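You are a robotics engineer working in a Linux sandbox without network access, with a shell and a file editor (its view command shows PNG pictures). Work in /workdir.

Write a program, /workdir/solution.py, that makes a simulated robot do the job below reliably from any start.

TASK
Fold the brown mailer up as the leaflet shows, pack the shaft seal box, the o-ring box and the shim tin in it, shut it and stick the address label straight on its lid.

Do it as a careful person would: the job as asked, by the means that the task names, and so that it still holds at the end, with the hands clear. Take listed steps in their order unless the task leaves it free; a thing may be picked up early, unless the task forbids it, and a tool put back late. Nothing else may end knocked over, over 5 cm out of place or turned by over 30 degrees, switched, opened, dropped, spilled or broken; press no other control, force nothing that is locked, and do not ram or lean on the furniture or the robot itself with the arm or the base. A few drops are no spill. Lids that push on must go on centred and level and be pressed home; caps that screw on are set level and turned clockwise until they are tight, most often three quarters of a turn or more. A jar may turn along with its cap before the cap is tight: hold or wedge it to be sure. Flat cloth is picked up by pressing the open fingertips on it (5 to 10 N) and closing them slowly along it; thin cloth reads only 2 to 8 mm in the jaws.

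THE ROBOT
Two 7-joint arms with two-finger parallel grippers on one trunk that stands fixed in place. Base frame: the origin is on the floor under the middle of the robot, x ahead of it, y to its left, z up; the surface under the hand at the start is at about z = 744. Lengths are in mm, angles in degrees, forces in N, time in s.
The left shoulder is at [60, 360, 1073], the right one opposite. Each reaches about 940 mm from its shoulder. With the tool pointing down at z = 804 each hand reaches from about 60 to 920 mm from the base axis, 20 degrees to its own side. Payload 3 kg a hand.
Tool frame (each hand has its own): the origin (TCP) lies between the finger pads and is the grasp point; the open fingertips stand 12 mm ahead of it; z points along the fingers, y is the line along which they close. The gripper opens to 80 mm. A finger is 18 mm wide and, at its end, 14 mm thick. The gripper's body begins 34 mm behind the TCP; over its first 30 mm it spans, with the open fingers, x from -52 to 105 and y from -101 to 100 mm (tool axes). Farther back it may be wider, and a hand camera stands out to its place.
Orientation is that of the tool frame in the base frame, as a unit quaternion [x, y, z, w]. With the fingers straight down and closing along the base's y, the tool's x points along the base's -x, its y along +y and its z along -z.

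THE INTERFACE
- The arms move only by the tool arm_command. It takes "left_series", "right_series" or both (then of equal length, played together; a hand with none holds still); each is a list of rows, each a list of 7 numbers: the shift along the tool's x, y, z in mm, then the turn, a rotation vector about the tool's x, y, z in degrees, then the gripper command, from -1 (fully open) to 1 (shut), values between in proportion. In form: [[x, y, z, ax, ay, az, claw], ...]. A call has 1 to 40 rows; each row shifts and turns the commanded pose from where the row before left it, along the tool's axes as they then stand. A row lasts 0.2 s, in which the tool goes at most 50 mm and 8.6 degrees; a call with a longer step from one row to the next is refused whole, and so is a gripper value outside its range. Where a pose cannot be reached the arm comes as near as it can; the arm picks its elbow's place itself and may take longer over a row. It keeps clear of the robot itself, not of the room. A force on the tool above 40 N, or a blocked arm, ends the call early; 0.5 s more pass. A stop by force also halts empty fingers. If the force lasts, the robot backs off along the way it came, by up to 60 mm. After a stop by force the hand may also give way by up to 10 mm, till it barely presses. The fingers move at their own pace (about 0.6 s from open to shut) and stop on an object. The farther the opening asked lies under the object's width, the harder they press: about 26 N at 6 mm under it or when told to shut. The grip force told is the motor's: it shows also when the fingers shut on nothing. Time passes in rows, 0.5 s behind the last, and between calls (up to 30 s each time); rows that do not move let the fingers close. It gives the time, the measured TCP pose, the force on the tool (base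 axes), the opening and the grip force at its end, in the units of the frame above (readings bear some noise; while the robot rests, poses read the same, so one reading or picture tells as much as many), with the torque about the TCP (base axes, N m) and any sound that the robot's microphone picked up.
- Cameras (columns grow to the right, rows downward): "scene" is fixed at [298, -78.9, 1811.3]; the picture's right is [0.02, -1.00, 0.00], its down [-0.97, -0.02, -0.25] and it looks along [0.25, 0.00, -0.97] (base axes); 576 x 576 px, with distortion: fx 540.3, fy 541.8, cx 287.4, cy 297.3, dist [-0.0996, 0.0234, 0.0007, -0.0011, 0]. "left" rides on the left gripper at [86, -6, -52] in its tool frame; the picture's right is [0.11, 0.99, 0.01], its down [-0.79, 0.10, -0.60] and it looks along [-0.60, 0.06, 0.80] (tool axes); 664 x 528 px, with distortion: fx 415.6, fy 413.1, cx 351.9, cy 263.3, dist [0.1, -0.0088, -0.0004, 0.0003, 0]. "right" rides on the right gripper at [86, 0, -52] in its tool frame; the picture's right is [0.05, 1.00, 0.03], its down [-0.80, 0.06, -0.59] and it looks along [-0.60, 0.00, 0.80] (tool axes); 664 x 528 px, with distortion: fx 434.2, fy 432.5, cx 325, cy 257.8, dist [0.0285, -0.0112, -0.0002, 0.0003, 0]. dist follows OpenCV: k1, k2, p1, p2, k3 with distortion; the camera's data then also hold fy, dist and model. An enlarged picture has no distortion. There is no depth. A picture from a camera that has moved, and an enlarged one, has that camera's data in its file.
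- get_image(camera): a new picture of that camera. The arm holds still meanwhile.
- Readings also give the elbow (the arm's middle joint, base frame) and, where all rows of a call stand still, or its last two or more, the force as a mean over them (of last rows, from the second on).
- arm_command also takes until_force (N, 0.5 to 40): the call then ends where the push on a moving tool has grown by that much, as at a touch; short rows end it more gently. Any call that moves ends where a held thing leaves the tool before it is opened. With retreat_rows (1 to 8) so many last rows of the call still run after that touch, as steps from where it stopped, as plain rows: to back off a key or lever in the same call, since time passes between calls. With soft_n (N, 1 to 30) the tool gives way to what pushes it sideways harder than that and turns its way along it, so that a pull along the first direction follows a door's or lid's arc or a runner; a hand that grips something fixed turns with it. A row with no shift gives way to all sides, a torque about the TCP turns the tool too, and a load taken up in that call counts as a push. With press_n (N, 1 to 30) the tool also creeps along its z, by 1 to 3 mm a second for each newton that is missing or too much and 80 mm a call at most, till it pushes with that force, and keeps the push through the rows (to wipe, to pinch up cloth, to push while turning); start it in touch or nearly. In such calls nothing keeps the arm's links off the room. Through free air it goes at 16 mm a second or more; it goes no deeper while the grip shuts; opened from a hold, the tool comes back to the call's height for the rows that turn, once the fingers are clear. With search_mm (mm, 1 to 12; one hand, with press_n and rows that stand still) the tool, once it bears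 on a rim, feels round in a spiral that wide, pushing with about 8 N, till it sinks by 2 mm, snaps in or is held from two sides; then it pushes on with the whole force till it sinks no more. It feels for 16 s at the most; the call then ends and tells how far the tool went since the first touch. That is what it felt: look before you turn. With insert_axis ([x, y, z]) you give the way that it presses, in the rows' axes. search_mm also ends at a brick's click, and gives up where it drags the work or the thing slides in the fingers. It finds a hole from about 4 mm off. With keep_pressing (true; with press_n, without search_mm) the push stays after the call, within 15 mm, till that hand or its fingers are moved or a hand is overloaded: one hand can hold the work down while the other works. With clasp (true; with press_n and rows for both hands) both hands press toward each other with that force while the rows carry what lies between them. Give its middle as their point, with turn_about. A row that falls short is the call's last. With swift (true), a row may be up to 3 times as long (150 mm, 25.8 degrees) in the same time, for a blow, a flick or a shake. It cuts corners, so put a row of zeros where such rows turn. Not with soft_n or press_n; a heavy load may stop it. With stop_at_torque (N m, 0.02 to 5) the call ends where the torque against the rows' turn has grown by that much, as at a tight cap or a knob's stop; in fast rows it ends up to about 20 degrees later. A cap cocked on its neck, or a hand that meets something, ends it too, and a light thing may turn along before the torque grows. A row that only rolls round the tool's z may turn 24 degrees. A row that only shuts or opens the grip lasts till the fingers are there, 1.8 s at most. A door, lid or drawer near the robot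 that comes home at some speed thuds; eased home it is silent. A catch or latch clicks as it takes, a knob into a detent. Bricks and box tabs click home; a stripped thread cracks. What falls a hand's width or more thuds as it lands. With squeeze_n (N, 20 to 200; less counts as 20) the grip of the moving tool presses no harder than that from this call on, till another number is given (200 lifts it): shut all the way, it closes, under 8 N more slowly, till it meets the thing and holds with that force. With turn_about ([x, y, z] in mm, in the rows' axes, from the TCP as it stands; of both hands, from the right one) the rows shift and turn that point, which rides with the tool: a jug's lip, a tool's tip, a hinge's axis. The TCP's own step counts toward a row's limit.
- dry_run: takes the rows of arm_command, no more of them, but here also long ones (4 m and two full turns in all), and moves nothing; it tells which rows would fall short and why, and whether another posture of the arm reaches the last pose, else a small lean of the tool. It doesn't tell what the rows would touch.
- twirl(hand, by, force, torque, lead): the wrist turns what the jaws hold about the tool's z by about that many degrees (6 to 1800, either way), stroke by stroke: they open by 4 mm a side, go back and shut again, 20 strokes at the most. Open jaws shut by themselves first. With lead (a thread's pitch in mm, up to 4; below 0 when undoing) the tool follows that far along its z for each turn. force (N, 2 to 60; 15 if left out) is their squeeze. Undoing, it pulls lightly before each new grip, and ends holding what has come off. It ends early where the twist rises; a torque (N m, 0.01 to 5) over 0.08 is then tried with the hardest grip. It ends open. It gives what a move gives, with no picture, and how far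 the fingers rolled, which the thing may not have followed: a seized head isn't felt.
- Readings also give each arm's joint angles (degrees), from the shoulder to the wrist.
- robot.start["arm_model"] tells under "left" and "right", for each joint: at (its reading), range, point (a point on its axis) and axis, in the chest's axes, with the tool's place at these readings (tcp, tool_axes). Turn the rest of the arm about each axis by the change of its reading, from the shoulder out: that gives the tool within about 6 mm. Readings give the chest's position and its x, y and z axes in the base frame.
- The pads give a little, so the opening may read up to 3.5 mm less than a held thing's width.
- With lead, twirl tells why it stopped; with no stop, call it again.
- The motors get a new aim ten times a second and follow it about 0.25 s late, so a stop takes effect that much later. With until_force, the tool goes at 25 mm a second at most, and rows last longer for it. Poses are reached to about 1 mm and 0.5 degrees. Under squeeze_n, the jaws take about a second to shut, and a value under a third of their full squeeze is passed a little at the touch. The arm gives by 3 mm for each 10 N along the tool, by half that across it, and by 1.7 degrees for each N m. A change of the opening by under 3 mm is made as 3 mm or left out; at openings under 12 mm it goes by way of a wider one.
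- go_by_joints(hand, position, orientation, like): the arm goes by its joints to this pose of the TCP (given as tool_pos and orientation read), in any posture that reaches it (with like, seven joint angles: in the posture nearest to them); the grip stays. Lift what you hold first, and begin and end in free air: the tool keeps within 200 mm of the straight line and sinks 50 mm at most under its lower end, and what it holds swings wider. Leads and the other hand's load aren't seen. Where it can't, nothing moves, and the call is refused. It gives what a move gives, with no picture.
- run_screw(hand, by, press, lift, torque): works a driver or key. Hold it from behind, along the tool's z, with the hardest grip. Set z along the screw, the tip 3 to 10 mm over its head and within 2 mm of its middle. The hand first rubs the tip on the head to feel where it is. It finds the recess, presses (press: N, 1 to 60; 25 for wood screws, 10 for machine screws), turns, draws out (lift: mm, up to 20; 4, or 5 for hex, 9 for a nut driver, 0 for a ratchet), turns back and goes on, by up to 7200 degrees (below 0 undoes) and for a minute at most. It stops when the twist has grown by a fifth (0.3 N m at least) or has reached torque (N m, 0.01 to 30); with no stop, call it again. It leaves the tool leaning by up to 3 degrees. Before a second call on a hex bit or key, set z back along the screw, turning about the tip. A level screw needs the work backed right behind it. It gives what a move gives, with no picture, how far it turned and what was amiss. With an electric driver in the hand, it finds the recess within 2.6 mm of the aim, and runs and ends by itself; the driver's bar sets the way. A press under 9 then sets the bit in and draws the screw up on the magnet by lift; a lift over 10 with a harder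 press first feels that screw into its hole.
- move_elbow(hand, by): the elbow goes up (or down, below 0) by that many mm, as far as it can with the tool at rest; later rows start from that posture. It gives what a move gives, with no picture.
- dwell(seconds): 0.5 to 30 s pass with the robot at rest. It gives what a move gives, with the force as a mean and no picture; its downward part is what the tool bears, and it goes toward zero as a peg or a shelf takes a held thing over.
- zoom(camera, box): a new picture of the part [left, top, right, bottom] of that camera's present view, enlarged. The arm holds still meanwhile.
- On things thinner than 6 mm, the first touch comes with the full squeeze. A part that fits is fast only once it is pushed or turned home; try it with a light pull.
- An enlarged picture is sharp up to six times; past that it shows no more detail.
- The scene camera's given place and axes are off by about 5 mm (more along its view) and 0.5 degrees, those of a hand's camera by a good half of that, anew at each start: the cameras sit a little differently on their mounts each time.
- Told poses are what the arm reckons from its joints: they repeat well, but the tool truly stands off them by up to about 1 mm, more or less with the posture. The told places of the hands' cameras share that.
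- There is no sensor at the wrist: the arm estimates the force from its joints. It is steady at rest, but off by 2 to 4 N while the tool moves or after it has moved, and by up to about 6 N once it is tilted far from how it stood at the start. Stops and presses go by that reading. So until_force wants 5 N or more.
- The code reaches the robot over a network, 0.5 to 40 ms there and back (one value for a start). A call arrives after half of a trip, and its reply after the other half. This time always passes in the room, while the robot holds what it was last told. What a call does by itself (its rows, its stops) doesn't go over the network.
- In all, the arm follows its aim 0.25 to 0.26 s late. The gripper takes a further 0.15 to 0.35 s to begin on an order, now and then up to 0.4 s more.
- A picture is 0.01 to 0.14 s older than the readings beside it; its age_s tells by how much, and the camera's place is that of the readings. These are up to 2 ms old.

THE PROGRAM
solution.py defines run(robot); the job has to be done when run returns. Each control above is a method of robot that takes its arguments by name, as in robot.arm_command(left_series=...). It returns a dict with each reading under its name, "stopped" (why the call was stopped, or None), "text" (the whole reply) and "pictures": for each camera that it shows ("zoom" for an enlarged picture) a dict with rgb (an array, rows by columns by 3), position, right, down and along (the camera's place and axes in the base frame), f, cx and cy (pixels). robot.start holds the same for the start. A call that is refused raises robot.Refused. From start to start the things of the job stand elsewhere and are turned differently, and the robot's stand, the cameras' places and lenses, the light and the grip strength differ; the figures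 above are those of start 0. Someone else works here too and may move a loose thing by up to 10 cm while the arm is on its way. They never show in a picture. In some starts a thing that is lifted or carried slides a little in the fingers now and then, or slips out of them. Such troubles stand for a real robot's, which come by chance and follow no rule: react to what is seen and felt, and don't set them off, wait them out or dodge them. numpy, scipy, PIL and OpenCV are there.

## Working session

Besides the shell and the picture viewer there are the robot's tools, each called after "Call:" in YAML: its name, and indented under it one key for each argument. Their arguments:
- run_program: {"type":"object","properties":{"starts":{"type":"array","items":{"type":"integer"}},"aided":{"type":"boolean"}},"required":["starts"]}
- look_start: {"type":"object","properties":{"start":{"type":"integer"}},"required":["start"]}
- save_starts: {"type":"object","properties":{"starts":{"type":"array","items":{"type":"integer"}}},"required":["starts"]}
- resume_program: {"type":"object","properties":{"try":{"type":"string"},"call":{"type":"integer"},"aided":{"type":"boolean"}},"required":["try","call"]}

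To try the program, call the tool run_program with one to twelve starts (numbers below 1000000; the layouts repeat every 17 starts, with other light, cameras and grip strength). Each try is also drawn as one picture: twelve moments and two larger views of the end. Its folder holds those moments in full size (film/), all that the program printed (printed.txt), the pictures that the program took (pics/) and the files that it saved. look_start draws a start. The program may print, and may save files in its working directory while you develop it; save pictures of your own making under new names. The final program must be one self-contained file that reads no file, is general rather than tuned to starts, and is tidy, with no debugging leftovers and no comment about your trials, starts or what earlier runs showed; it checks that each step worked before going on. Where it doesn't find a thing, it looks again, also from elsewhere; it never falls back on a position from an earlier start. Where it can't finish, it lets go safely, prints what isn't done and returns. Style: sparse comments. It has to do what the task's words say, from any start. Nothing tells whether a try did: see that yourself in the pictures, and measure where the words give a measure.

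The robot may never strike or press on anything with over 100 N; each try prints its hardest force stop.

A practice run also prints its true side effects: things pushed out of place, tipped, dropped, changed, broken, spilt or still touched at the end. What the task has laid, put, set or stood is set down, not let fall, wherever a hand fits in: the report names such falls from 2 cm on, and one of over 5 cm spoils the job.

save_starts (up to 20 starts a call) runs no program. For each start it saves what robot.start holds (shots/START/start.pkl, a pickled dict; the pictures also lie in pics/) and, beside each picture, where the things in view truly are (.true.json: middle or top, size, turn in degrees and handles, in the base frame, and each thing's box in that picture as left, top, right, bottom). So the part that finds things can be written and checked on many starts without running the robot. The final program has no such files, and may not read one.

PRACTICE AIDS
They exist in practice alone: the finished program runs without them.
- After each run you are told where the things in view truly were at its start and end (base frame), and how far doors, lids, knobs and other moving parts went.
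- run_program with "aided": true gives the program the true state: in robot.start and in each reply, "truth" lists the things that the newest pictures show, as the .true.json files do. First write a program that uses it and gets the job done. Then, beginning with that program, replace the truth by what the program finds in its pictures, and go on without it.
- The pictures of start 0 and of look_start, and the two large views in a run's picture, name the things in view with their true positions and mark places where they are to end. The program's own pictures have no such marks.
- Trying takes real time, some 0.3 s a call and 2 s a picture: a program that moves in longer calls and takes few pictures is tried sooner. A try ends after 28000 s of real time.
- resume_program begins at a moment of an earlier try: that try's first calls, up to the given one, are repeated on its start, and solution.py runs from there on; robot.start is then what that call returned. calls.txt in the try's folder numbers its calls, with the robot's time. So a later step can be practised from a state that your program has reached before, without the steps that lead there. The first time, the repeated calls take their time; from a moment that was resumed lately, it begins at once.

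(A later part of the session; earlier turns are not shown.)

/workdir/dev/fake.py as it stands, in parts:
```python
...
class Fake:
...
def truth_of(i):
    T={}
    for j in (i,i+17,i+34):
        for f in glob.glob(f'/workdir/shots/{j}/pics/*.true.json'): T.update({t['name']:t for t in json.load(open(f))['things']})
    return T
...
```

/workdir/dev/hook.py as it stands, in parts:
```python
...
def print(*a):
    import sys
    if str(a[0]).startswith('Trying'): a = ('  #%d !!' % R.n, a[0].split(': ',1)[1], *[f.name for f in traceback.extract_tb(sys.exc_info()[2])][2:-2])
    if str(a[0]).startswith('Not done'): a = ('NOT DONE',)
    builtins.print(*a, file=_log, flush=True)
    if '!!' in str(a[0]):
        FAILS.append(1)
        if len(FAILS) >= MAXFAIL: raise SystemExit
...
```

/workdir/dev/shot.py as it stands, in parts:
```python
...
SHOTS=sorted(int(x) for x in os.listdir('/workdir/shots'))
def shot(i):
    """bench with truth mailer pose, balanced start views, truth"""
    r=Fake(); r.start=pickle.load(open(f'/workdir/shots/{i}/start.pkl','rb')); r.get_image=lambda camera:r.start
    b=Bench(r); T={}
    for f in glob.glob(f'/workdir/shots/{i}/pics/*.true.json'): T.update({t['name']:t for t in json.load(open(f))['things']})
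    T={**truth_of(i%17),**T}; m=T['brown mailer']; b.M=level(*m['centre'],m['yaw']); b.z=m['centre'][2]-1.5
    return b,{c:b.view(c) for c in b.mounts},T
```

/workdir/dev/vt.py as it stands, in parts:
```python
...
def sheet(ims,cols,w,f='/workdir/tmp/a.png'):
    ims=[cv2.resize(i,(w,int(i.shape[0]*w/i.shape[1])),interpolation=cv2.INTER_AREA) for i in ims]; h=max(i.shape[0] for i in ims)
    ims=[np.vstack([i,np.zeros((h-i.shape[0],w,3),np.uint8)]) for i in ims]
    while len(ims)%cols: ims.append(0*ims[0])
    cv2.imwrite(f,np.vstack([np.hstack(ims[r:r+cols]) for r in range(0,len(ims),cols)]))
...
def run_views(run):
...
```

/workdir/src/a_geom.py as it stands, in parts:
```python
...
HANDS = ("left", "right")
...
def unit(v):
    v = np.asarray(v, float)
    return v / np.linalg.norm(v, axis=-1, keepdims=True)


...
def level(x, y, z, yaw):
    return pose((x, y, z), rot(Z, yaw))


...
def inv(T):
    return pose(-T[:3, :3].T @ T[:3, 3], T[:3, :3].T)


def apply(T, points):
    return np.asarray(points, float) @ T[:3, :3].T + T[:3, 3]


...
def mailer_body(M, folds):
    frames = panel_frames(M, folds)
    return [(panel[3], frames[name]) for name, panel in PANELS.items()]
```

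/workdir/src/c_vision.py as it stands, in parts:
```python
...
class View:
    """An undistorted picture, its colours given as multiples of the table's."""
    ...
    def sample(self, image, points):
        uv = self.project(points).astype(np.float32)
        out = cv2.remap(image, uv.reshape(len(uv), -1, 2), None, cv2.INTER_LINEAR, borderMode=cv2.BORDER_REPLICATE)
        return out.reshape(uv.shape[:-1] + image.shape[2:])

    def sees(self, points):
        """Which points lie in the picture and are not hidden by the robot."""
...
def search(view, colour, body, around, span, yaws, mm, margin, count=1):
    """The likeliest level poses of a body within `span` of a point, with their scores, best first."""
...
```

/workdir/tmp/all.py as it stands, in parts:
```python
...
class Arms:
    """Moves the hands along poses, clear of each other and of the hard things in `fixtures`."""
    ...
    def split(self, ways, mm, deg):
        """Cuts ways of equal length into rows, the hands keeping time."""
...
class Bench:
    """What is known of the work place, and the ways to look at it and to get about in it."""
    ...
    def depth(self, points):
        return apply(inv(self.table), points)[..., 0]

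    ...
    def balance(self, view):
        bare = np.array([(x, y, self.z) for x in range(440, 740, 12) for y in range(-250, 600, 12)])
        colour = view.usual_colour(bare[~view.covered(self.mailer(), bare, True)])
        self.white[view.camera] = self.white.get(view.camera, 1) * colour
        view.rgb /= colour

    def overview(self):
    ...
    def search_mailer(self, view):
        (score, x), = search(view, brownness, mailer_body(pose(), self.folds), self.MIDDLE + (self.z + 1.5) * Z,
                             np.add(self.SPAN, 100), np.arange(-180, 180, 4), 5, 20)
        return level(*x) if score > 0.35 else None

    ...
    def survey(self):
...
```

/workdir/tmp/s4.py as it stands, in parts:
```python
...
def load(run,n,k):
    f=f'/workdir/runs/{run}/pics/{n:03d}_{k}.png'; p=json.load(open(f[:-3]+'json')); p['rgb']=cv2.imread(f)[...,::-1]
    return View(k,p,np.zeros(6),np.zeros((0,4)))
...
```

View /workdir/tmp/lab_830012.png

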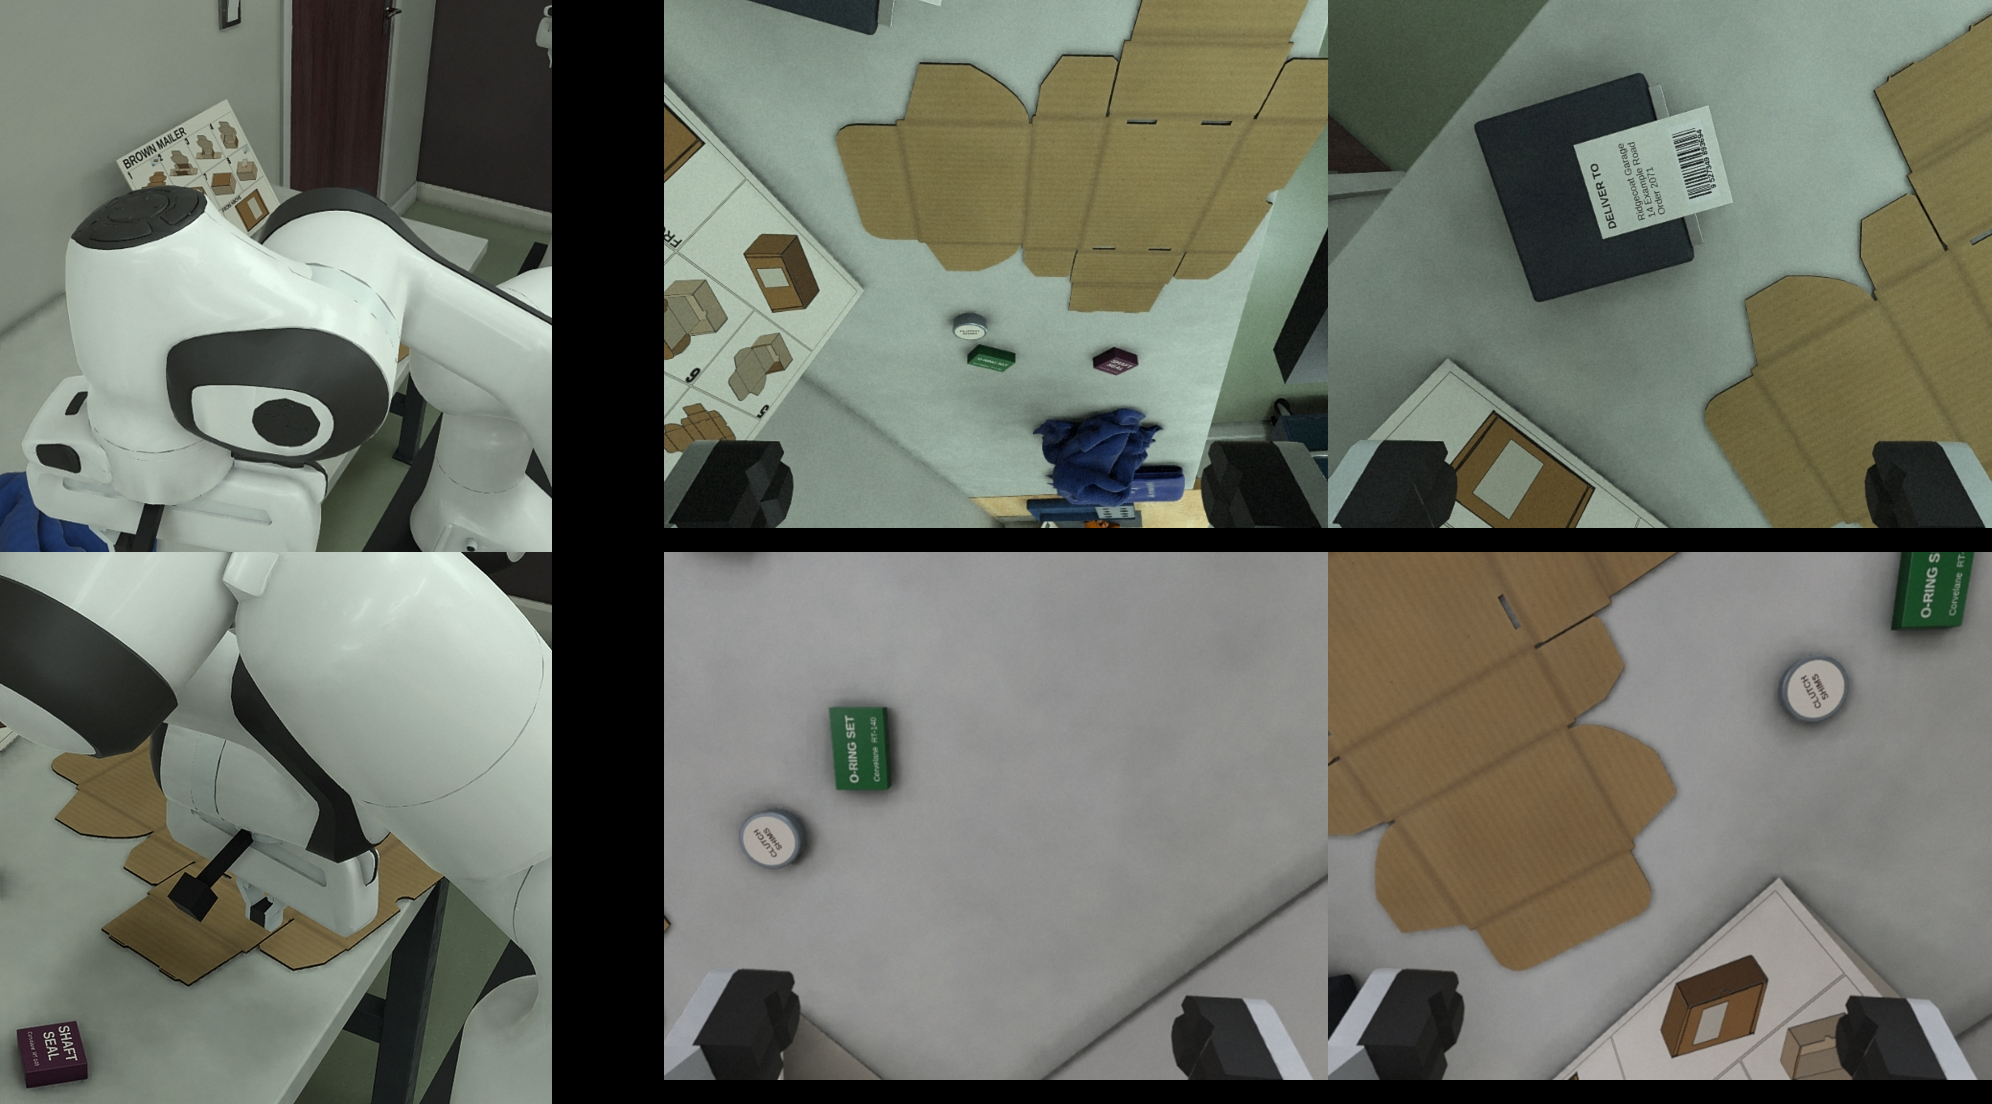

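```bash
cd /workdir && cat runs/121_start830012/pics/000_scene.json; python3 - <<'EOF'
import glob,json,re,numpy as np
seen={}
for f in glob.glob('shots/*/pics/*scene.json')+glob.glob('runs/*/pics/000_scene.json'):
    m=re.search(r'shots/(\d+)/|_start(\d+)/',f)
    if not m: continue
    st=int(m[1] or m[2]); d=json.load(open(f)); seen[st]=d
print(len(seen))
P=np.array([[s,s%17,*d['position'],*d['along'],d['f']] for s,d in sorted(seen.items())])
np.set_printoptions(precision=2,suppress=True,linewidth=200)
print(P[:,2:].min(0),P[:,2:].max(0),np.median(P[:,2:],0))
for l in range(17):
    Q=P[P[:,1]==l]; print(l,len(Q),Q[:,2:5].min(0),Q[:,2:5].max(0))
print(P[np.linalg.norm(P[:,2:5]-np.median(P[:,2:5],0),axis=1)>250])
EOF
```

```text
{"position": [-16.6, 983.8, 1524.5], "right": [-0.858, -0.5136, 0.0], "down": [-0.2801, 0.4679, -0.8382], "along": [0.4305, -0.7192, -0.5453], "f": 712.9, "cx": 283.9, "cy": 294.5, "fy": 711.3, "dist": [-0.115, 0.0411, -0.0002, 0.0002, 0], "model": "radial", "age_s": 0.114}267
[ -461.8 -1402.6  1286.4    -0.     -0.8    -1.    403. ] [ 519.3  1205.9  2289.9     0.61    0.82   -0.47  741.9 ] [ 303.8     9.7  1800.6     0.23    0.02   -0.96  512.8 ]
0 18 [  96.9 -365.4 1774.9] [ 416.    48.6 2134.2]
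1 19 [ -461.8 -1402.6  1286.4] [ 406.8  682.6 2289.9]
2 17 [  60.3 -190.4 1518.2] [ 431.   720.3 2110.8]
3 22 [  -0.  -812.1 1372.5] [ 316.6  385.1 2182.5]
4 17 [  -38.1 -1027.   1426.7] [ 315.  1020.4 2108. ]
5 17 [ 112.6  -58.6 1708.9] [ 378.3  197.9 2085.6]
6 17 [  69.6 -332.4 1755.5] [ 427.8   94.6 2114.9]
7 15 [ 116.6  -94.1 1773.6] [ 434.3  189.1 2137.9]
8 16 [ -73.1  -24.7 1778.3] [ 320.9 1205.9 2159. ]
9 14 [  75.8 -623.3 1508. ] [ 411.9  307.7 2127.9]
10 13 [ 303.4 -213.2 1756.7] [ 474.3  262.9 2141.5]
11 13 [ 203.4 -143.5 1775.8] [ 469.8  418.2 2222.8]
12 12 [  -2.3 -658.7 1382.2] [ 363.   287.3 2123.6]
13 12 [ 234.1 -213.3 1691.9] [ 477.6  202.7 2068.3]
14 15 [ 209.7 -627.4 1331.1] [ 474.6  272.3 2039.5]
15 16 [  111.1 -1180.8  1734.4] [ 422.6  145.7 2112.8]
16 14 [  171.4 -1031.3  1703.5] [ 519.3  318.7 2053.2]
[[     1.        1.      185.1     186.4    2150.9       0.16     -0.13     -0.98    619.3 ]
 [     2.        2.      165.2     -45.3    2110.8       0.29      0.15     -0.95    682.7 ]
 [     4.        4.      -38.1     136.     2048.5       0.37     -0.14     -0.92    688.5 ]
 [     9.        9.      318.1     307.7    1754.7       0.17     -0.32     -0.93    560.7 ]
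 [    14.       14.      474.6     233.7    1738.7       0.1      -0.31     -0.94    525.7 ]
 [    20.        3.      190.8     259.2    1792.7       0.19     -0.31     -0.93    592.4 ]
 [    48.       14.      282.4    -302.6    2039.5       0.27      0.2      -0.94    698.9 ]
 [   103.        1.      -40.      -96.     2097.2       0.37      0.14     -0.92    712.9 ]
 [   105.        3.      302.8    -651.8    1587.        0.27      0.56     -0.79    628.  ]
 [   122.        3.      316.6    -812.1    1372.5       0.2       0.82     -0.54    492.9 ]
 [   127.        8.       94.8     207.3    1778.3       0.37     -0.14     -0.92    466.7 ]
 [   132.       13.      332.7    -143.5    2068.3       0.23      0.06     -0.97    720.  ]
 [   137.        1.      393.8     367.8    1768.9       0.04     -0.33     -0.94    503.9 ]
 [   138.        2.       80.5      -2.2    2085.6       0.35      0.06     -0.94    703.5 ]
 [   139.        3.      184.8    -749.7    1431.9       0.39      0.72     -0.57    572.8 ]
 [   148.       12.      224.3     202.5    2123.6       0.2      -0.25     -0.95    698.9 ]
 [   151.       15.      136.8      51.2    2096.7       0.3       0.05     -0.95    741.9 ]
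 [   156.        3.      121.9     157.1    2164.5       0.27     -0.16     -0.95    703.1 ]
 [   161.        8.      -73.1    1205.9    2103.6       0.3      -0.6      -0.74    705.8 ]
 [   172.        2.       75.6      -2.2    2083.8       0.35      0.06     -0.93    740.1 ]
 [   190.        3.       -0.      142.2    2113.3       0.37     -0.15     -0.92    705.8 ]
 [   207.        3.      227.3    -769.5    1423.3       0.27      0.77     -0.58    471.  ]
 [   209.        5.      167.7     -58.6    2085.6       0.25      0.06     -0.97    720.  ]
 [   210.        6.       69.6     -99.     2102.6       0.35      0.09     -0.93    734.5 ]
 [   215.       11.      242.     -143.5    2135.2       0.31      0.1      -0.95    720.  ]
 [   218.       14.      450.8     272.3    1724.5       0.12     -0.33     -0.94    561.4 ]
 [   220.       16.      506.5   -1031.3    1987.9       0.1       0.74     -0.66    741.9 ]
 [  1000.       14.      209.7    -627.4    1331.1       0.46      0.72     -0.52    483.  ]
 [  1002.       16.      406.4     260.2    1730.5       0.3      -0.07     -0.95    541.5 ]
 [  1006.        3.      156.2     385.1    2121.        0.19     -0.32     -0.93    693.8 ]
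 [  1007.        4.      148.9    -137.8    2108.        0.23      0.13     -0.97    621.  ]
 [  1013.       10.      316.9     -25.2    2141.5       0.21     -0.       -0.98    705.8 ]
 [  1014.       11.      321.6      64.6    2170.6       0.23     -0.04     -0.97    727.2 ]
 [  1015.       12.       -2.3    -658.7    1382.2       0.61      0.57     -0.55    652.4 ]
 [  1018.       15.      225.6    -196.5    2073.4       0.2       0.31     -0.93    618.  ]
 [  1024.        4.        8.2    -909.5    1625.3       0.41      0.65     -0.64    734.5 ]
 [  1026.        6.      243.7    -332.4    2114.4       0.22      0.32     -0.92    596.9 ]
 [  1031.       11.      325.4     262.6    1780.9       0.29     -0.3      -0.91    446.8 ]
 [  1033.       13.      234.1    -213.3    2032.4       0.32      0.15     -0.94    668.3 ]
 [  1035.       15.      111.1     -97.5    2066.1       0.31      0.21     -0.93    611.8 ]
 [  1036.       16.      171.4       9.7    2026.5       0.37      0.12     -0.92    720.  ]
 [  1037.        0.      176.6    -190.6    2134.2       0.28      0.07     -0.96    662.7 ]
 [  1038.        1.      406.8     682.6    1554.4       0.02     -0.69     -0.73    470.3 ]
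 [  1039.        2.      368.3     720.3    1518.2       0.13     -0.69     -0.72    456.  ]
 [  1040.        3.      230.8    -642.7    1579.7       0.35      0.54     -0.77    656.  ]
 [  1041.        4.      192.6    -277.     2092.7       0.22      0.25     -0.94    610.4 ]
 [  1046.        9.      165.8      80.7    2127.9       0.25     -0.06     -0.97    705.8 ]
 [  1053.       16.      266.        8.2    2053.2       0.29      0.11     -0.95    727.2 ]
 [  1054.        0.      108.4    -112.1    2116.8       0.33      0.02     -0.94    705.8 ]
 [  1055.        1.       84.2    -743.3    1286.4       0.44      0.76     -0.47    608.8 ]
 [  1057.        3.      151.5    -157.4    2172.        0.27      0.11     -0.96    710.7 ]
 [  1058.        4.      219.9   -1027.     1549.        0.21      0.8      -0.56    684.2 ]
 [  1060.        6.      139.5    -186.8    2114.9       0.31      0.19     -0.93    647.2 ]
 [  1063.        9.       75.8     -76.2    2098.4       0.34      0.04     -0.94    712.9 ]
 [  1065.       11.      270.7      10.8    2157.3       0.26     -0.01     -0.97    720.  ]
 [  1066.       12.       38.       98.3    2084.1       0.35     -0.13     -0.93    698.2 ]
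 [  1074.        3.       18.2     -91.3    2142.7       0.36      0.06     -0.93    703.6 ]
 [  1075.        4.      242.8     301.4    1728.        0.2      -0.33     -0.92    530.8 ]
 [  1080.        9.      256.1    -623.3    1508.        0.32      0.58     -0.75    665.2 ]
 [  1082.       11.      308.      410.3    1887.9       0.25     -0.37     -0.89    517.9 ]
 [  1085.       14.      351.7    -221.     1705.3       0.3       0.21     -0.93    577.8 ]
 [  1086.       15.      194.5    -166.1    2074.3       0.23      0.28     -0.93    609.6 ]
 [  1087.       16.      517.4    -135.9    1709.3       0.12      0.35     -0.93    444.3 ]
 [  1090.        2.      162.9    -190.4    2087.5       0.29      0.26     -0.92    590.5 ]
 [  1091.        3.      119.4     208.7    2156.3       0.3      -0.17     -0.94    727.2 ]
 [  1092.        4.       72.4    1020.4    1524.9       0.29     -0.8      -0.53    720.  ]
 [  1096.        8.      147.2     117.7    2159.        0.26     -0.01     -0.97    727.2 ]
 [  1099.       11.      203.4     418.2    2222.8       0.27     -0.31     -0.91    702.3 ]
 [  4030.        1.       86.      144.2    2137.        0.22     -0.13     -0.97    656.2 ]
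 [  4031.        2.      132.6     -67.2    2098.4       0.33      0.13     -0.94    630.1 ]
 [  4032.        3.      305.4    -597.6    1636.5       0.24      0.48     -0.84    617.  ]
 [  4036.        7.      116.6     -94.1    2086.        0.35      0.17     -0.92    728.6 ]
 [  4040.       11.      281.8      69.6    2160.4       0.26     -0.05     -0.96    698.9 ]
 [  4042.       13.      425.3     202.7    1692.6       0.23     -0.32     -0.92    516.  ]
 [  4046.        0.       96.9    -253.9    2098.4       0.34      0.12     -0.93    646.8 ]
 [  4048.        2.      133.       30.7    2105.5       0.29      0.02     -0.96    712.9 ]
 [  4049.        3.      157.6     -29.3    2182.5       0.27     -0.01     -0.96    705.8 ]
 [  4050.        4.      141.7    -653.7    1426.7       0.38      0.7      -0.61    487.6 ]
 [510001.        1.     -461.8   -1402.6    2289.9       0.42      0.65     -0.64    698.9 ]
 [510003.        3.      137.1     -33.2    2178.1       0.29      0.02     -0.96    705.8 ]
 [510004.        4.       75.2      91.6    2093.7       0.28     -0.11     -0.95    701.3 ]
 [510015.       15.      229.1     -23.5    2112.8       0.21      0.15     -0.97    622.3 ]
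 [510020.        3.      118.1    -108.     2176.9       0.3       0.08     -0.95    734.  ]
 [700001.        9.      398.      295.     1768.2       0.1      -0.3      -0.95    598.1 ]
 [700002.       10.      446.1     262.9    1774.7       0.1      -0.29     -0.95    521.1 ]
 [700003.       11.      423.5     340.7    1784.9       0.16     -0.33     -0.93    460.  ]
 [700004.       12.       38.     -629.5    1454.1       0.55      0.51     -0.66    655.1 ]
 [700007.       15.      367.7   -1180.8    1858.6       0.11      0.8      -0.59    734.5 ]
 [700009.        0.      205.7    -365.4    2111.9       0.26      0.19     -0.95    627.7 ]
 [700010.        1.      -28.3      34.1    2097.1       0.37     -0.02     -0.93    731.4 ]
 [700011.        2.       60.3      61.9    2079.9       0.34     -0.01     -0.94    727.2 ]
 [700013.        4.      121.      324.7    2067.1       0.25     -0.28     -0.93    727.2 ]
 [829992.        1.       82.2    -664.3    1421.9       0.45      0.62     -0.64    711.3 ]
 [829995.        4.      278.1    -661.7    1474.9       0.21      0.65     -0.73    467.2 ]
 [829998.        7.      311.8     -90.6    2137.9       0.15      0.22     -0.96    611.9 ]
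 [829999.        8.      130.1     198.2    1795.8       0.33     -0.13     -0.93    472.5 ]
 [830003.       12.      177.7     287.3    2091.4       0.22     -0.29     -0.93    734.5 ]
 [830006.       15.      403.4   -1134.7    1925.        0.09      0.77     -0.64    720.  ]
 [830007.       16.      428.      318.7    1725.7       0.23     -0.11     -0.97    455.5 ]
 [830011.        3.       84.1      68.     2163.3       0.31     -0.1      -0.95    720.  ]
 [830012.        4.      -16.6     983.8    1524.5       0.43     -0.72     -0.55    712.9 ]]
```

View /workdir/runs/121_start830012/pics/000_scene.png

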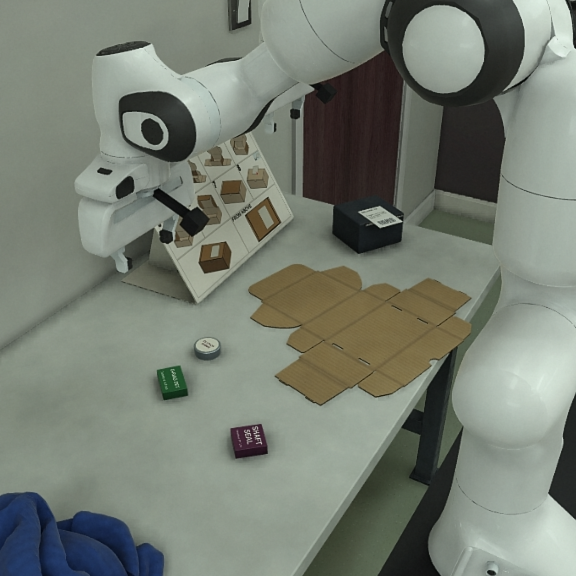

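```bash
cd /workdir && cat dev/fake.py dev/shot.py; python3 - <<'EOF'
import pickle,glob,numpy as np
np.set_printoptions(precision=1,suppress=True,linewidth=200)
def yaw(T): return np.degrees(np.arctan2(T[1,0],T[0,0]))
for f in ['runs/121_start830012/state_1.pkl']+[f for f in sorted(glob.glob('runs/*/state_1.pkl')) if int(f.split('start')[1].split('/')[0].split('_')[0])%17==4][-5:-1]:
    S=pickle.load(open(f,'rb'))
    print(f,'table',S['table'][:2,3],yaw(S['table']).round(1),'label',S['things'][3][0][:3,3],yaw(S['things'][3][0]).round(),'leaflet',S['fix']['leaflet'][1][:3,3],np.ptp(S['fix']['leaflet'][0],axis=0))
EOF
```

```text
exec(open('/workdir/dev/vt.py').read())
import json,os
class Fake:
    class Refused(Exception): pass
def truth_of(i):
    T={}
    for j in (i,i+17,i+34):
        for f in glob.glob(f'/workdir/shots/{j}/pics/*.true.json'): T.update({t['name']:t for t in json.load(open(f))['things']})
    return T
def bench_of(i,seed=0):
    r=Fake(); r.start=pickle.load(open(f'/workdir/shots/{i}/start.pkl','rb')); r.get_image=lambda camera:r.start
    b=Bench(r); T=truth_of(i); m=T['brown mailer']; b.M=level(*m['centre'],m['yaw']); b.z=b.arms.table=m['centre'][2]-1.5
    w=b.view('scene'); b.bare=[type('V',(),dict(rgb=0,sample=lambda s,i,p:np.ones(p.shape),sees=lambda s,p:p[...,1]<600,covered=lambda s,k,p,t:False))()]; b.table=find_table(w,b.z); free=468
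    if seed:
        rng=np.random.default_rng(seed*17+i); run=[r for r in sorted(glob.glob('/workdir/runs/09[05]*')) if int(r.split('start')[1])%17==i and os.path.exists(r+'/state_1.pkl')][0]
        tb=pickle.load(open(run+'/state_1.pkl','rb'))['table']; b.table=level(*tb[:2,3],b.z,yaw_of(tb))@level(rng.normal(0,2),0,0,rng.normal(0,.5))
        free=[470,471,457,470,463,470,455,467,461,462,460,458,458,470,450,457,482][i]+rng.normal(0,3); b.M=b.M@level(*rng.normal(0,1,2),0,rng.normal(0,.3))
    y=[-205,19,-18,-126,-133,-40,-208,-47,123,78,20,41,-14,-104,44,-43,-69][i]; Tl=b.table @ pose((free,y,0), rot(Y, -54)) @ pose(165 * X)
    b.arms.fixtures.update(leaflet=(block(330, 500, -300, 0, 200), Tl), wall=(block(40, 2400, 0, 600, 400), b.table @ pose((b.depth(Tl[:3, 3]) + 130) * X)))
    for p in b.parts: t=T[p.name]; p.T=level(*t['centre'][:2],b.z,t['yaw']); p.size=np.array(t['size'])
    t=T['address label']; b.label.T=level(*t['centre'],t['yaw']); b.note_feeder(); b.first_places=[p.T for p in b.parts]
    return b
P=lambda M:'(%.0f,%.0f,%.0f)'%(M[0,3],M[1,3],yaw_of(M))
exec(open('/workdir/dev/fake.py').read())
SHOTS=sorted(int(x) for x in os.listdir('/workdir/shots'))
def shot(i):
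    """bench with truth mailer pose, balanced start views, truth"""
    r=Fake(); r.start=pickle.load(open(f'/workdir/shots/{i}/start.pkl','rb')); r.get_image=lambda camera:r.start
    b=Bench(r); T={}
    for f in glob.glob(f'/workdir/shots/{i}/pics/*.true.json'): T.update({t['name']:t for t in json.load(open(f))['things']})
    T={**truth_of(i%17),**T}; m=T['brown mailer']; b.M=level(*m['centre'],m['yaw']); b.z=m['centre'][2]-1.5
    return b,{c:b.view(c) for c in b.mounts},T
runs/121_start830012/state_1.pkl table [210.   0.] 0.0 label [ 528.1 -318.3  808.7] -120.0 leaflet [843.9 -16.7 867.2] [330. 982. 300.]
runs/095_start140/state_1.pkl table [260.   0.] 0.0 label [ 526.2 -318.7  809. ] -120.0 leaflet [813.    0.  867.5] [ 330. 1600.   20.]
runs/101_start140/state_1.pkl table [260.   0.] 0.0 label [ 526.7 -318.7  808.8] -120.0 leaflet [820.    0.  867.3] [ 330. 1600.   20.]
runs/101_start157/state_1.pkl table [260.   0.] 0.0 label [ 527.4 -317.5  808.9] -120.0 leaflet [820.    0.  867.4] [ 330. 1600.   20.]
runs/119_start829995/state_1.pkl table [260.   0.] 0.0 label [ 527.3 -320.   809.2] -120.0 leaflet [ 819.9 -118.7  867.7] [330. 502. 300.]
```

```bash
cd /workdir && python3 - <<'EOF'
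from PIL import Image, ImageDraw
import glob,json,re
seen={}
for f in sorted(glob.glob('runs/*/pics/000_scene.json')):
    d=json.load(open(f)); st=int(re.search(r'start(\d+)',f)[1])
    sc=sorted(glob.glob(f.replace('000_scene.json','*_scene.png')))
    if abs(d['position'][1])>500 and len(sc)>1: seen[st]=sc[:2]
print(list(seen))
n=len(seen); W=Image.new('RGB',(300*6,300*((n+2)//3)))
for i,(st,sc) in enumerate(seen.items()):
    for j,f in enumerate(sc):
        im=Image.open(f).resize((300,300)); ImageDraw.Draw(im).text((4,4),str(st),fill='red'); W.paste(im,(600*(i%3)+300*j,300*(i//3)))
W.save('tmp/sidecams.png')
EOF
```

```text
[105, 122, 139, 161, 207, 220, 4032, 4050, 510001, 829992, 829995, 830006, 830012]
```

View /workdir/tmp/sidecams.png

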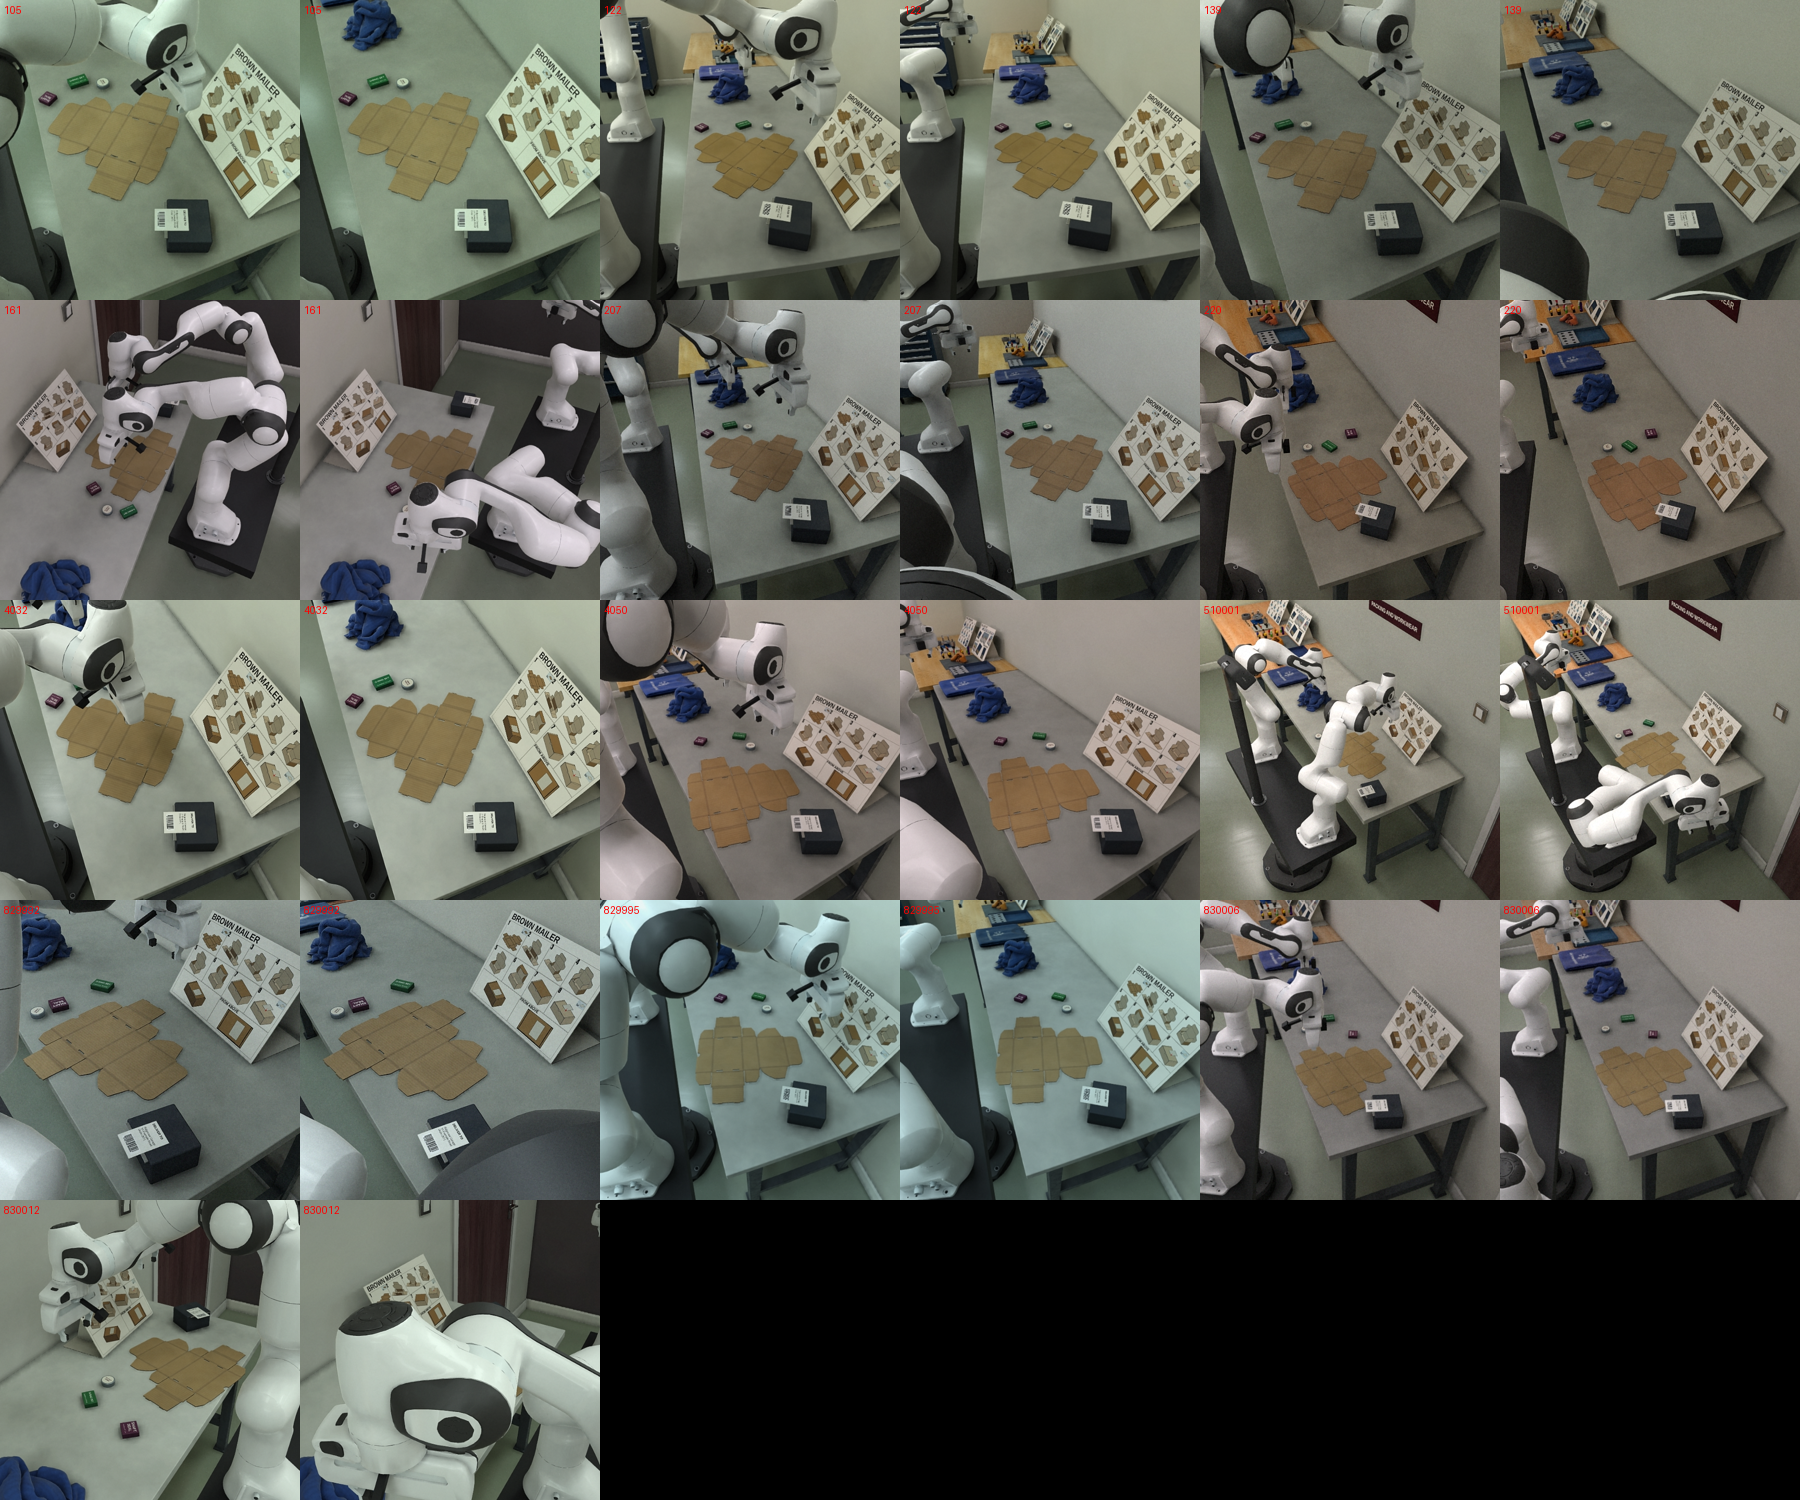

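```bash
cd /workdir && dev/ed <<'EOF'
@@@
        self.camera, self.balls = camera, balls
===
        self.camera, self.postures = camera, [balls]
@@@
        rays = unit(points - self.C[:3, 3])
        balls = self.balls[:, :3] - self.C[:3, 3]
        tangent = (balls ** 2).sum(1) - (self.balls[:, 3] + 3) ** 2
        hidden = rays @ balls[tangent > 0].T > np.sqrt(tangent[tangent > 0])
        return ((uv > 8) & (uv < self.size - 9)).all(-1) & ~hidden.any(-1)
===
        rays, hidden = unit(points - self.C[:3, 3]), True
        for balls in self.postures:
            centres = balls[:, :3] - self.C[:3, 3]
            tangent = (centres ** 2).sum(1) - (balls[:, 3] + 3) ** 2
            hidden &= (rays @ centres[tangent > 0].T > np.sqrt(tangent[tangent > 0])).any(-1)
        return ((uv > 8) & (uv < self.size - 9)).all(-1) & ~hidden

    def fill(self, other):
        """Takes what the robot hides here from another view of the same fixed camera."""
        uv = np.dstack(np.meshgrid(*map(np.arange, self.size)))
        points = apply(self.C, 1000 * np.dstack([(uv - self.centre) / self.f, np.ones(uv.shape[:2])]))
        here, there = (cv2.distanceTransform(view.sees(points).astype(np.uint8), cv2.DIST_L2, 3).clip(max=12)
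                       for view in (self, other))
        shared = (self.rgb / other.rgb)[here * there > 0]
        self.rgb[there > here] = other.rgb[there > here] * (np.median(shared, 0) if len(shared) > 3000 else 1)
        self.postures += other.postures
EOF
cat dev/vt.py; grep -n "\.balls\b" dev/*.py tmp/*.py | grep -v "balls(" | head
```

```text
import sys,pickle,glob,time
src=''.join(open(f).read() for f in sorted(glob.glob('/workdir/src/*.py')))
exec(compile(src,'/workdir/tmp/all.py','exec')); open('/workdir/tmp/all.py','w').write(src)
np.set_printoptions(precision=1,suppress=True,linewidth=220)
def overlay(v,body,col=(0,0,255),im=None,vis=True):
    if im is None: im=np.clip(v.rgb*130,0,255).astype(np.uint8)[...,::-1].copy()
    i,p,o=v.contour(body)
    if vis and len(p): p=p[~v.covered(body,p+0.5*o)]
    for u in v.project(p): cv2.circle(im,(int(u[0]*16),int(u[1]*16)),14,col,-1,cv2.LINE_AA,4)
    return im
def sheet(ims,cols,w,f='/workdir/tmp/a.png'):
    ims=[cv2.resize(i,(w,int(i.shape[0]*w/i.shape[1])),interpolation=cv2.INTER_AREA) for i in ims]; h=max(i.shape[0] for i in ims)
    ims=[np.vstack([i,np.zeros((h-i.shape[0],w,3),np.uint8)]) for i in ims]
    while len(ims)%cols: ims.append(0*ims[0])
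    cv2.imwrite(f,np.vstack([np.hstack(ims[r:r+cols]) for r in range(0,len(ims),cols)]))
import json
def run_views(run):
    d=pickle.load(open(f'/workdir/runs/{run}/looks.pkl','rb'))
    fs=sorted((f for f in glob.glob(f'/workdir/runs/{run}/pics/*.png') if '/000_' not in f), key=lambda f:int(f.split('/')[-1].split('_')[0]))
    fs=fs[len(fs)-len(d['views']):]
    class L(dict):
        def __missing__(s,n):
            for v,f in zip(d['views'],fs):
                if v['n']==n:
                    p=json.load(open(f[:-3]+'json')); p['rgb']=cv2.imread(f)[...,::-1]
                    w=View(v['camera'],p,v['mount'],v['balls']); w.rgb/=v['white']; w.file=f; w.n=n; w.truth=v.get('truth'); return w
    return L(),d
def state(run,i): return pickle.load(open(f'/workdir/runs/{run}/state_{i}.pkl','rb'))
dev/hook.py:60:    v = old(b, *a, **k); v.n = R.n; VIEWS.append(dict(n=R.n, camera=v.camera, mount=b.mounts[v.camera], white=b.white[v.camera], balls=v.balls, truth={k:t for k,t in R.truth.items() if not k.startswith('brown mailer ')})); return v
tmp/all.py:548:        self.camera, self.balls = camera, balls
tmp/all.py:579:        balls = self.balls[:, :3] - self.C[:3, 3]
tmp/all.py:580:        tangent = (balls ** 2).sum(1) - (self.balls[:, 3] + 3) ** 2
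tmp/fd0.py:13:    b,V,T=shot(i); out.append((f'shot{i}',i,b.robot.start['pictures']['scene'],V['scene'].balls))
tmp/final_103.py:548:        self.camera, self.balls = camera, balls
tmp/final_103.py:579:        balls = self.balls[:, :3] - self.C[:3, 3]
tmp/final_103.py:580:        tangent = (balls ** 2).sum(1) - (self.balls[:, 3] + 3) ** 2
tmp/final_104.py:548:        self.camera, self.balls = camera, balls
tmp/final_104.py:579:        balls = self.balls[:, :3] - self.C[:3, 3]
```

```bash
cd /workdir && sed -i 's/balls=v.balls,/balls=v.postures[0],/' dev/hook.py && dev/ed <<'EOF'
@@@
        wide = self.overview()
        self.M = self.search_mailer(wide)
===
        first, wide = self.view("scene"), self.overview()
        wide.fill(first)
        self.balance(wide)
        self.M = self.search_mailer(wide)
EOF
cat > tmp/cov.py <<'EOF'
exec(open('/workdir/dev/shot.py').read())
V,d=run_views('121_start830012'); ob=d['views'][0]['balls']
V2,d2=run_views('119_start829995'); print(np.abs(ob-d2['views'][0]['balls']).max())
tabs={}
for f in sorted(glob.glob('/workdir/runs/09[05]*/state_1.pkl')): tabs[int(f.split('start')[1].split('/')[0])%17]=pickle.load(open(f,'rb'))['table']
ly=[-205,19,-18,-126,-133,-40,-208,-47,123,78,20,41,-14,-104,44,-43,-69]
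rows=[]
for i in SHOTS:
    r=Fake(); r.start=pickle.load(open(f'/workdir/shots/{i}/start.pkl','rb')); A=Arms(r); T=truth_of(i%17)
    for f in glob.glob(f'/workdir/shots/{i}/pics/*.true.json'): T.update({t['name']:t for t in json.load(open(f))['things']})
    sb=np.vstack([A.balls(h)[0] for h in HANDS]); p=r.start['pictures']['scene']
    a,b=View('scene',p,np.zeros(6),sb),View('scene',p,np.zeros(6),ob); tb=tabs[i%17]; m=T['brown mailer']
    regs=[apply(tb,[(x,y,0) for y in range(-142,560,8) for x in (-6,6)]), apply(tb,[(490,y+ly[i%17],0) for y in range(-230,230,8)]),
          np.vstack([apply(F,s.edge[::7]) for s,F in mailer_body(level(*m['centre'],m['yaw']),{})])]
    if 'address label' in T: l=T['address label']; regs.append(apply(level(*l['centre'],l['yaw']),[(x,y,0) for x in (-40,0,40) for y in range(-90,91,20)]))
    else: regs.append(regs[-1])
    rows.append([i,*p['position'],*[100*v for R_ in regs for v in (b.sees(R_).mean(),(a.sees(R_)|b.sees(R_)).mean())]])
rows=np.array(rows); np.set_printoptions(precision=0)
print(len(rows),'cols: edge o/u, leaflet o/u, blank o/u, label o/u')
print(rows[(rows[:,4]<55)|(rows[:,6]<70)|(rows[:,8]<80)|(rows[:,10]<85)])
print(rows[:,5::2].min(0))
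EOF
OMP_NUM_THREADS=1 python3 tmp/cov.py
```

```text
4.404000586141819
145 cols: edge o/u, leaflet o/u, blank o/u, label o/u
[[  1024.      8.   -910.   1625.    100.    100.     91.    100.     89.    100.     67.    100.]
 [  1058.    220.  -1027.   1549.     48.    100.    100.    100.     80.    100.    100.    100.]
 [  1092.     72.   1020.   1525.      0.     86.      0.    100.      0.    100.    100.    100.]
 [510001.   -462.  -1403.   2290.     77.     77.    100.    100.    100.    100.     30.    100.]]
[ 76. 100. 100. 100.]
```

```bash
cd /workdir && cat > tmp/comp.py <<'EOF'
exec(open('/workdir/dev/shot.py').read())
V,d=run_views('121_start830012'); ob=d['views'][0]['balls']
tabs={}
for f in sorted(glob.glob('/workdir/runs/09[05]*/state_1.pkl')): tabs[int(f.split('start')[1].split('/')[0])%17]=pickle.load(open(f,'rb'))['table']
def pic(f): p=json.load(open(f[:-3]+'json')); p['rgb']=cv2.imread(f)[...,::-1]; return p
seen={}
for f in sorted(glob.glob('/workdir/runs/*/pics/000_scene.json')):
    run=f.split('/')[3]; sc=sorted(glob.glob(f.replace('000_scene.json','*_scene.png')))
    if int(run[:3])>=85 and len(sc)>1 and re.fullmatch(r'\d+_start\d+',run) and int(sc[1].split('/')[-1][:3])<30: seen[int(run.split('start')[1])]=sc[:2]
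part=int(sys.argv[1]); ims=[]; gains=[]; out=[]
FREE=[470,471,457,470,463,470,455,467,461,462,460,458,458,470,450,457,482]; LY=[-205,19,-18,-126,-133,-40,-208,-47,123,78,20,41,-14,-104,44,-43,-69]
for st,sc in list(seen.items())[part::2]:
    l=st%17; r=Fake(); r.start=pickle.load(open(f'/workdir/shots/{l}/start.pkl','rb')); b=Bench(r); T=truth_of(l)
    sb=np.vstack([b.arms.balls(h)[0] for h in HANDS]); b.z=T['brown mailer']['centre'][2]-1.5
    first=View('scene',pic(sc[0]),np.zeros(6),sb); b.balance(first); wide=View('scene',pic(sc[1]),np.zeros(6),ob); wide.rgb/=b.white['scene']
    tp=np.array([(x,y,b.z) for x in range(300,740,12) for y in range(-250,600,12)]); both=tp[first.sees(tp)&wide.sees(tp)]
    if len(both)>30: gains.append(np.median(wide.sample(wide.rgb,both)/first.sample(first.rgb,both),0))
    b.view=lambda *a:first; b.overview=lambda:wide; b.calibrate=lambda w:None; b.peer=lambda *a:wide; b.stand_back=lambda:None; b.travel=lambda *a:None; b.tour=lambda:[]
    e=''
    try: b.survey()
    except Trouble as x: e=str(x)
    if b.table is None: print(st,e); continue
    err=[np.linalg.norm(p.T[:2,3]-T[p.name]['centre'][:2]) if p.T is not None and p.name in T else -1 for p in b.parts+[b.label]]
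    dt=b.depth(apply(tabs[l],[(0,-100,0),(0,300,0)])); s,F=b.arms.fixtures['leaflet']; Q=apply(inv(b.table)@F,s.corners)
    foot=apply(inv(b.table)@F,-165*X); dl=[foot[0]-FREE[l],foot[1]-LY[l],np.ptp(Q[:,1])-500]
    dm=np.linalg.norm(b.M[:2,3]-T['brown mailer']['centre'][:2]); side=abs(wide.C[1,3])>500
    if e or max(err)>40 or np.abs(dt).max()>25 or np.abs(dl).max()>40 or dm>40 or side: print(st,'side'*side,'table',dt,'leaflet',np.array(dl),'M %.0f'%dm,np.round(err),e)
    if st in (161,510001,829992,830012): ims.append(np.clip(wide.rgb*130,0,255).astype(np.uint8)[...,::-1])
print(len(seen),'gain',np.min(gains,0).round(3).tolist(),np.max(gains,0).round(3).tolist())
if ims: sheet(ims,len(ims),500,f'/workdir/tmp/comp{part}.png')
EOF
export OMP_NUM_THREADS=1; (timeout 560 python3 tmp/comp.py 0 > tmp/o1 2>&1 & timeout 560 python3 tmp/comp.py 1 > tmp/o2 2>&1; wait); cat tmp/o1 tmp/o2
```

```text
Traceback (most recent call last):
  File "/workdir/tmp/comp.py", line 27, in <module>
    if e or max(err)>40 or np.abs(dt).max()>25 or np.abs(dl).max()>40 or dm>40 or side: print(st,'side'*side,'table',dt,'leaflet',np.array(dl),'M %.0f'%dm,np.round(err),e)
                                                                                                 ~~~~~~^~~~~
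TypeError: can't multiply sequence by non-int of type 'numpy.bool'
Traceback (most recent call last):
  File "/workdir/tmp/comp.py", line 27, in <module>
    if e or max(err)>40 or np.abs(dt).max()>25 or np.abs(dl).max()>40 or dm>40 or side: print(st,'side'*side,'table',dt,'leaflet',np.array(dl),'M %.0f'%dm,np.round(err),e)
                                                                                                 ~~~~~~^~~~~
TypeError: can't multiply sequence by non-int of type 'numpy.bool'
```

```bash
cd /workdir && sed -i 's/side=abs(wide.C\[1,3\])>500/side=bool(abs(wide.C[1,3])>500)/' tmp/comp.py; export OMP_NUM_THREADS=1; (timeout 570 python3 -u tmp/comp.py 0 > tmp/o1 2>&1 & timeout 570 python3 -u tmp/comp.py 1 > tmp/o2 2>&1; wait); cat tmp/o1 tmp/o2
```

```text
122 side table [-0. -0.] leaflet [ 8.7 21.6 18. ] M 17 [ 23.  97. 124.   8.] 
161 side table [-19.8 -12.8] leaflet [6.2 3.5 2. ] M 26 [24. 21. 22. 28.] 
220 side table [-4. -4.] leaflet [ 3.8 24.5 10. ] M 20 [24. 23. 20. 15.] 
4032 side table [1.1 4.6] leaflet [ 0. -2. -6.] M 2 [6. 7. 7. 1.] 
4050 side table [0.2 7.2] leaflet [-7.1  5.8 10. ] M 9 [ 9. 11.  9.  6.] 
829992 side table [4. 4.] leaflet [20.9 52.4 26. ] M 36 [49. 54. 45. 19.] 
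830006 side table [2.2 9.2] leaflet [ 0.4  6.8 10. ] M 4 [10.  7.  8.  2.] 
830012 side table [2. 2.] leaflet [  20.6 -130.6  -62. ] M 19 [ 15.  16.  16. 319.] 
128 gain [0.9919999837875366, 0.9890000224113464, 0.9879999756813049] [1.3009999990463257, 1.2940000295639038, 1.3359999656677246]
105 side table [5.1 8.6] leaflet [ 3.1  1.6 10. ] M 5 [7. 8. 8. 2.] 
126  table [2. 2.] leaflet [ 1.6  8.6 -6. ] M 7 [ 7.  7. -1. -1.] the shim tin is not found
139 side table [-16. -16.] leaflet [ 2.7 17.6 10. ] M 21 [ 21.  24. 372.  17.] 
190  table [5.1 8.6] leaflet [ -1.4 -10.3 -14. ] M 7 [  0.  94. 112.   6.] 
207 side table [-8. -8.] leaflet [2. 2. 2.] M 8 [-1 -1 -1 -1] the shaft seal box is not found
4045  table [247.5 160.9] leaflet [215.4 287.1 -54. ] M 10 [ 9.  7.  7. 11.] 
510001 side table [-26. -26.] leaflet [13.9 53.8 10. ] M 53 [65. 69. 61. 41.] 
829995 side table [-2.9  0.6] leaflet [-1.4 10.   2. ] M 7 [11. 12.  7.  3.] 
128 gain [1.0049999952316284, 1.003000020980835, 1.0019999742507935] [1.1260000467300415, 1.1260000467300415, 1.1460000276565552]
```

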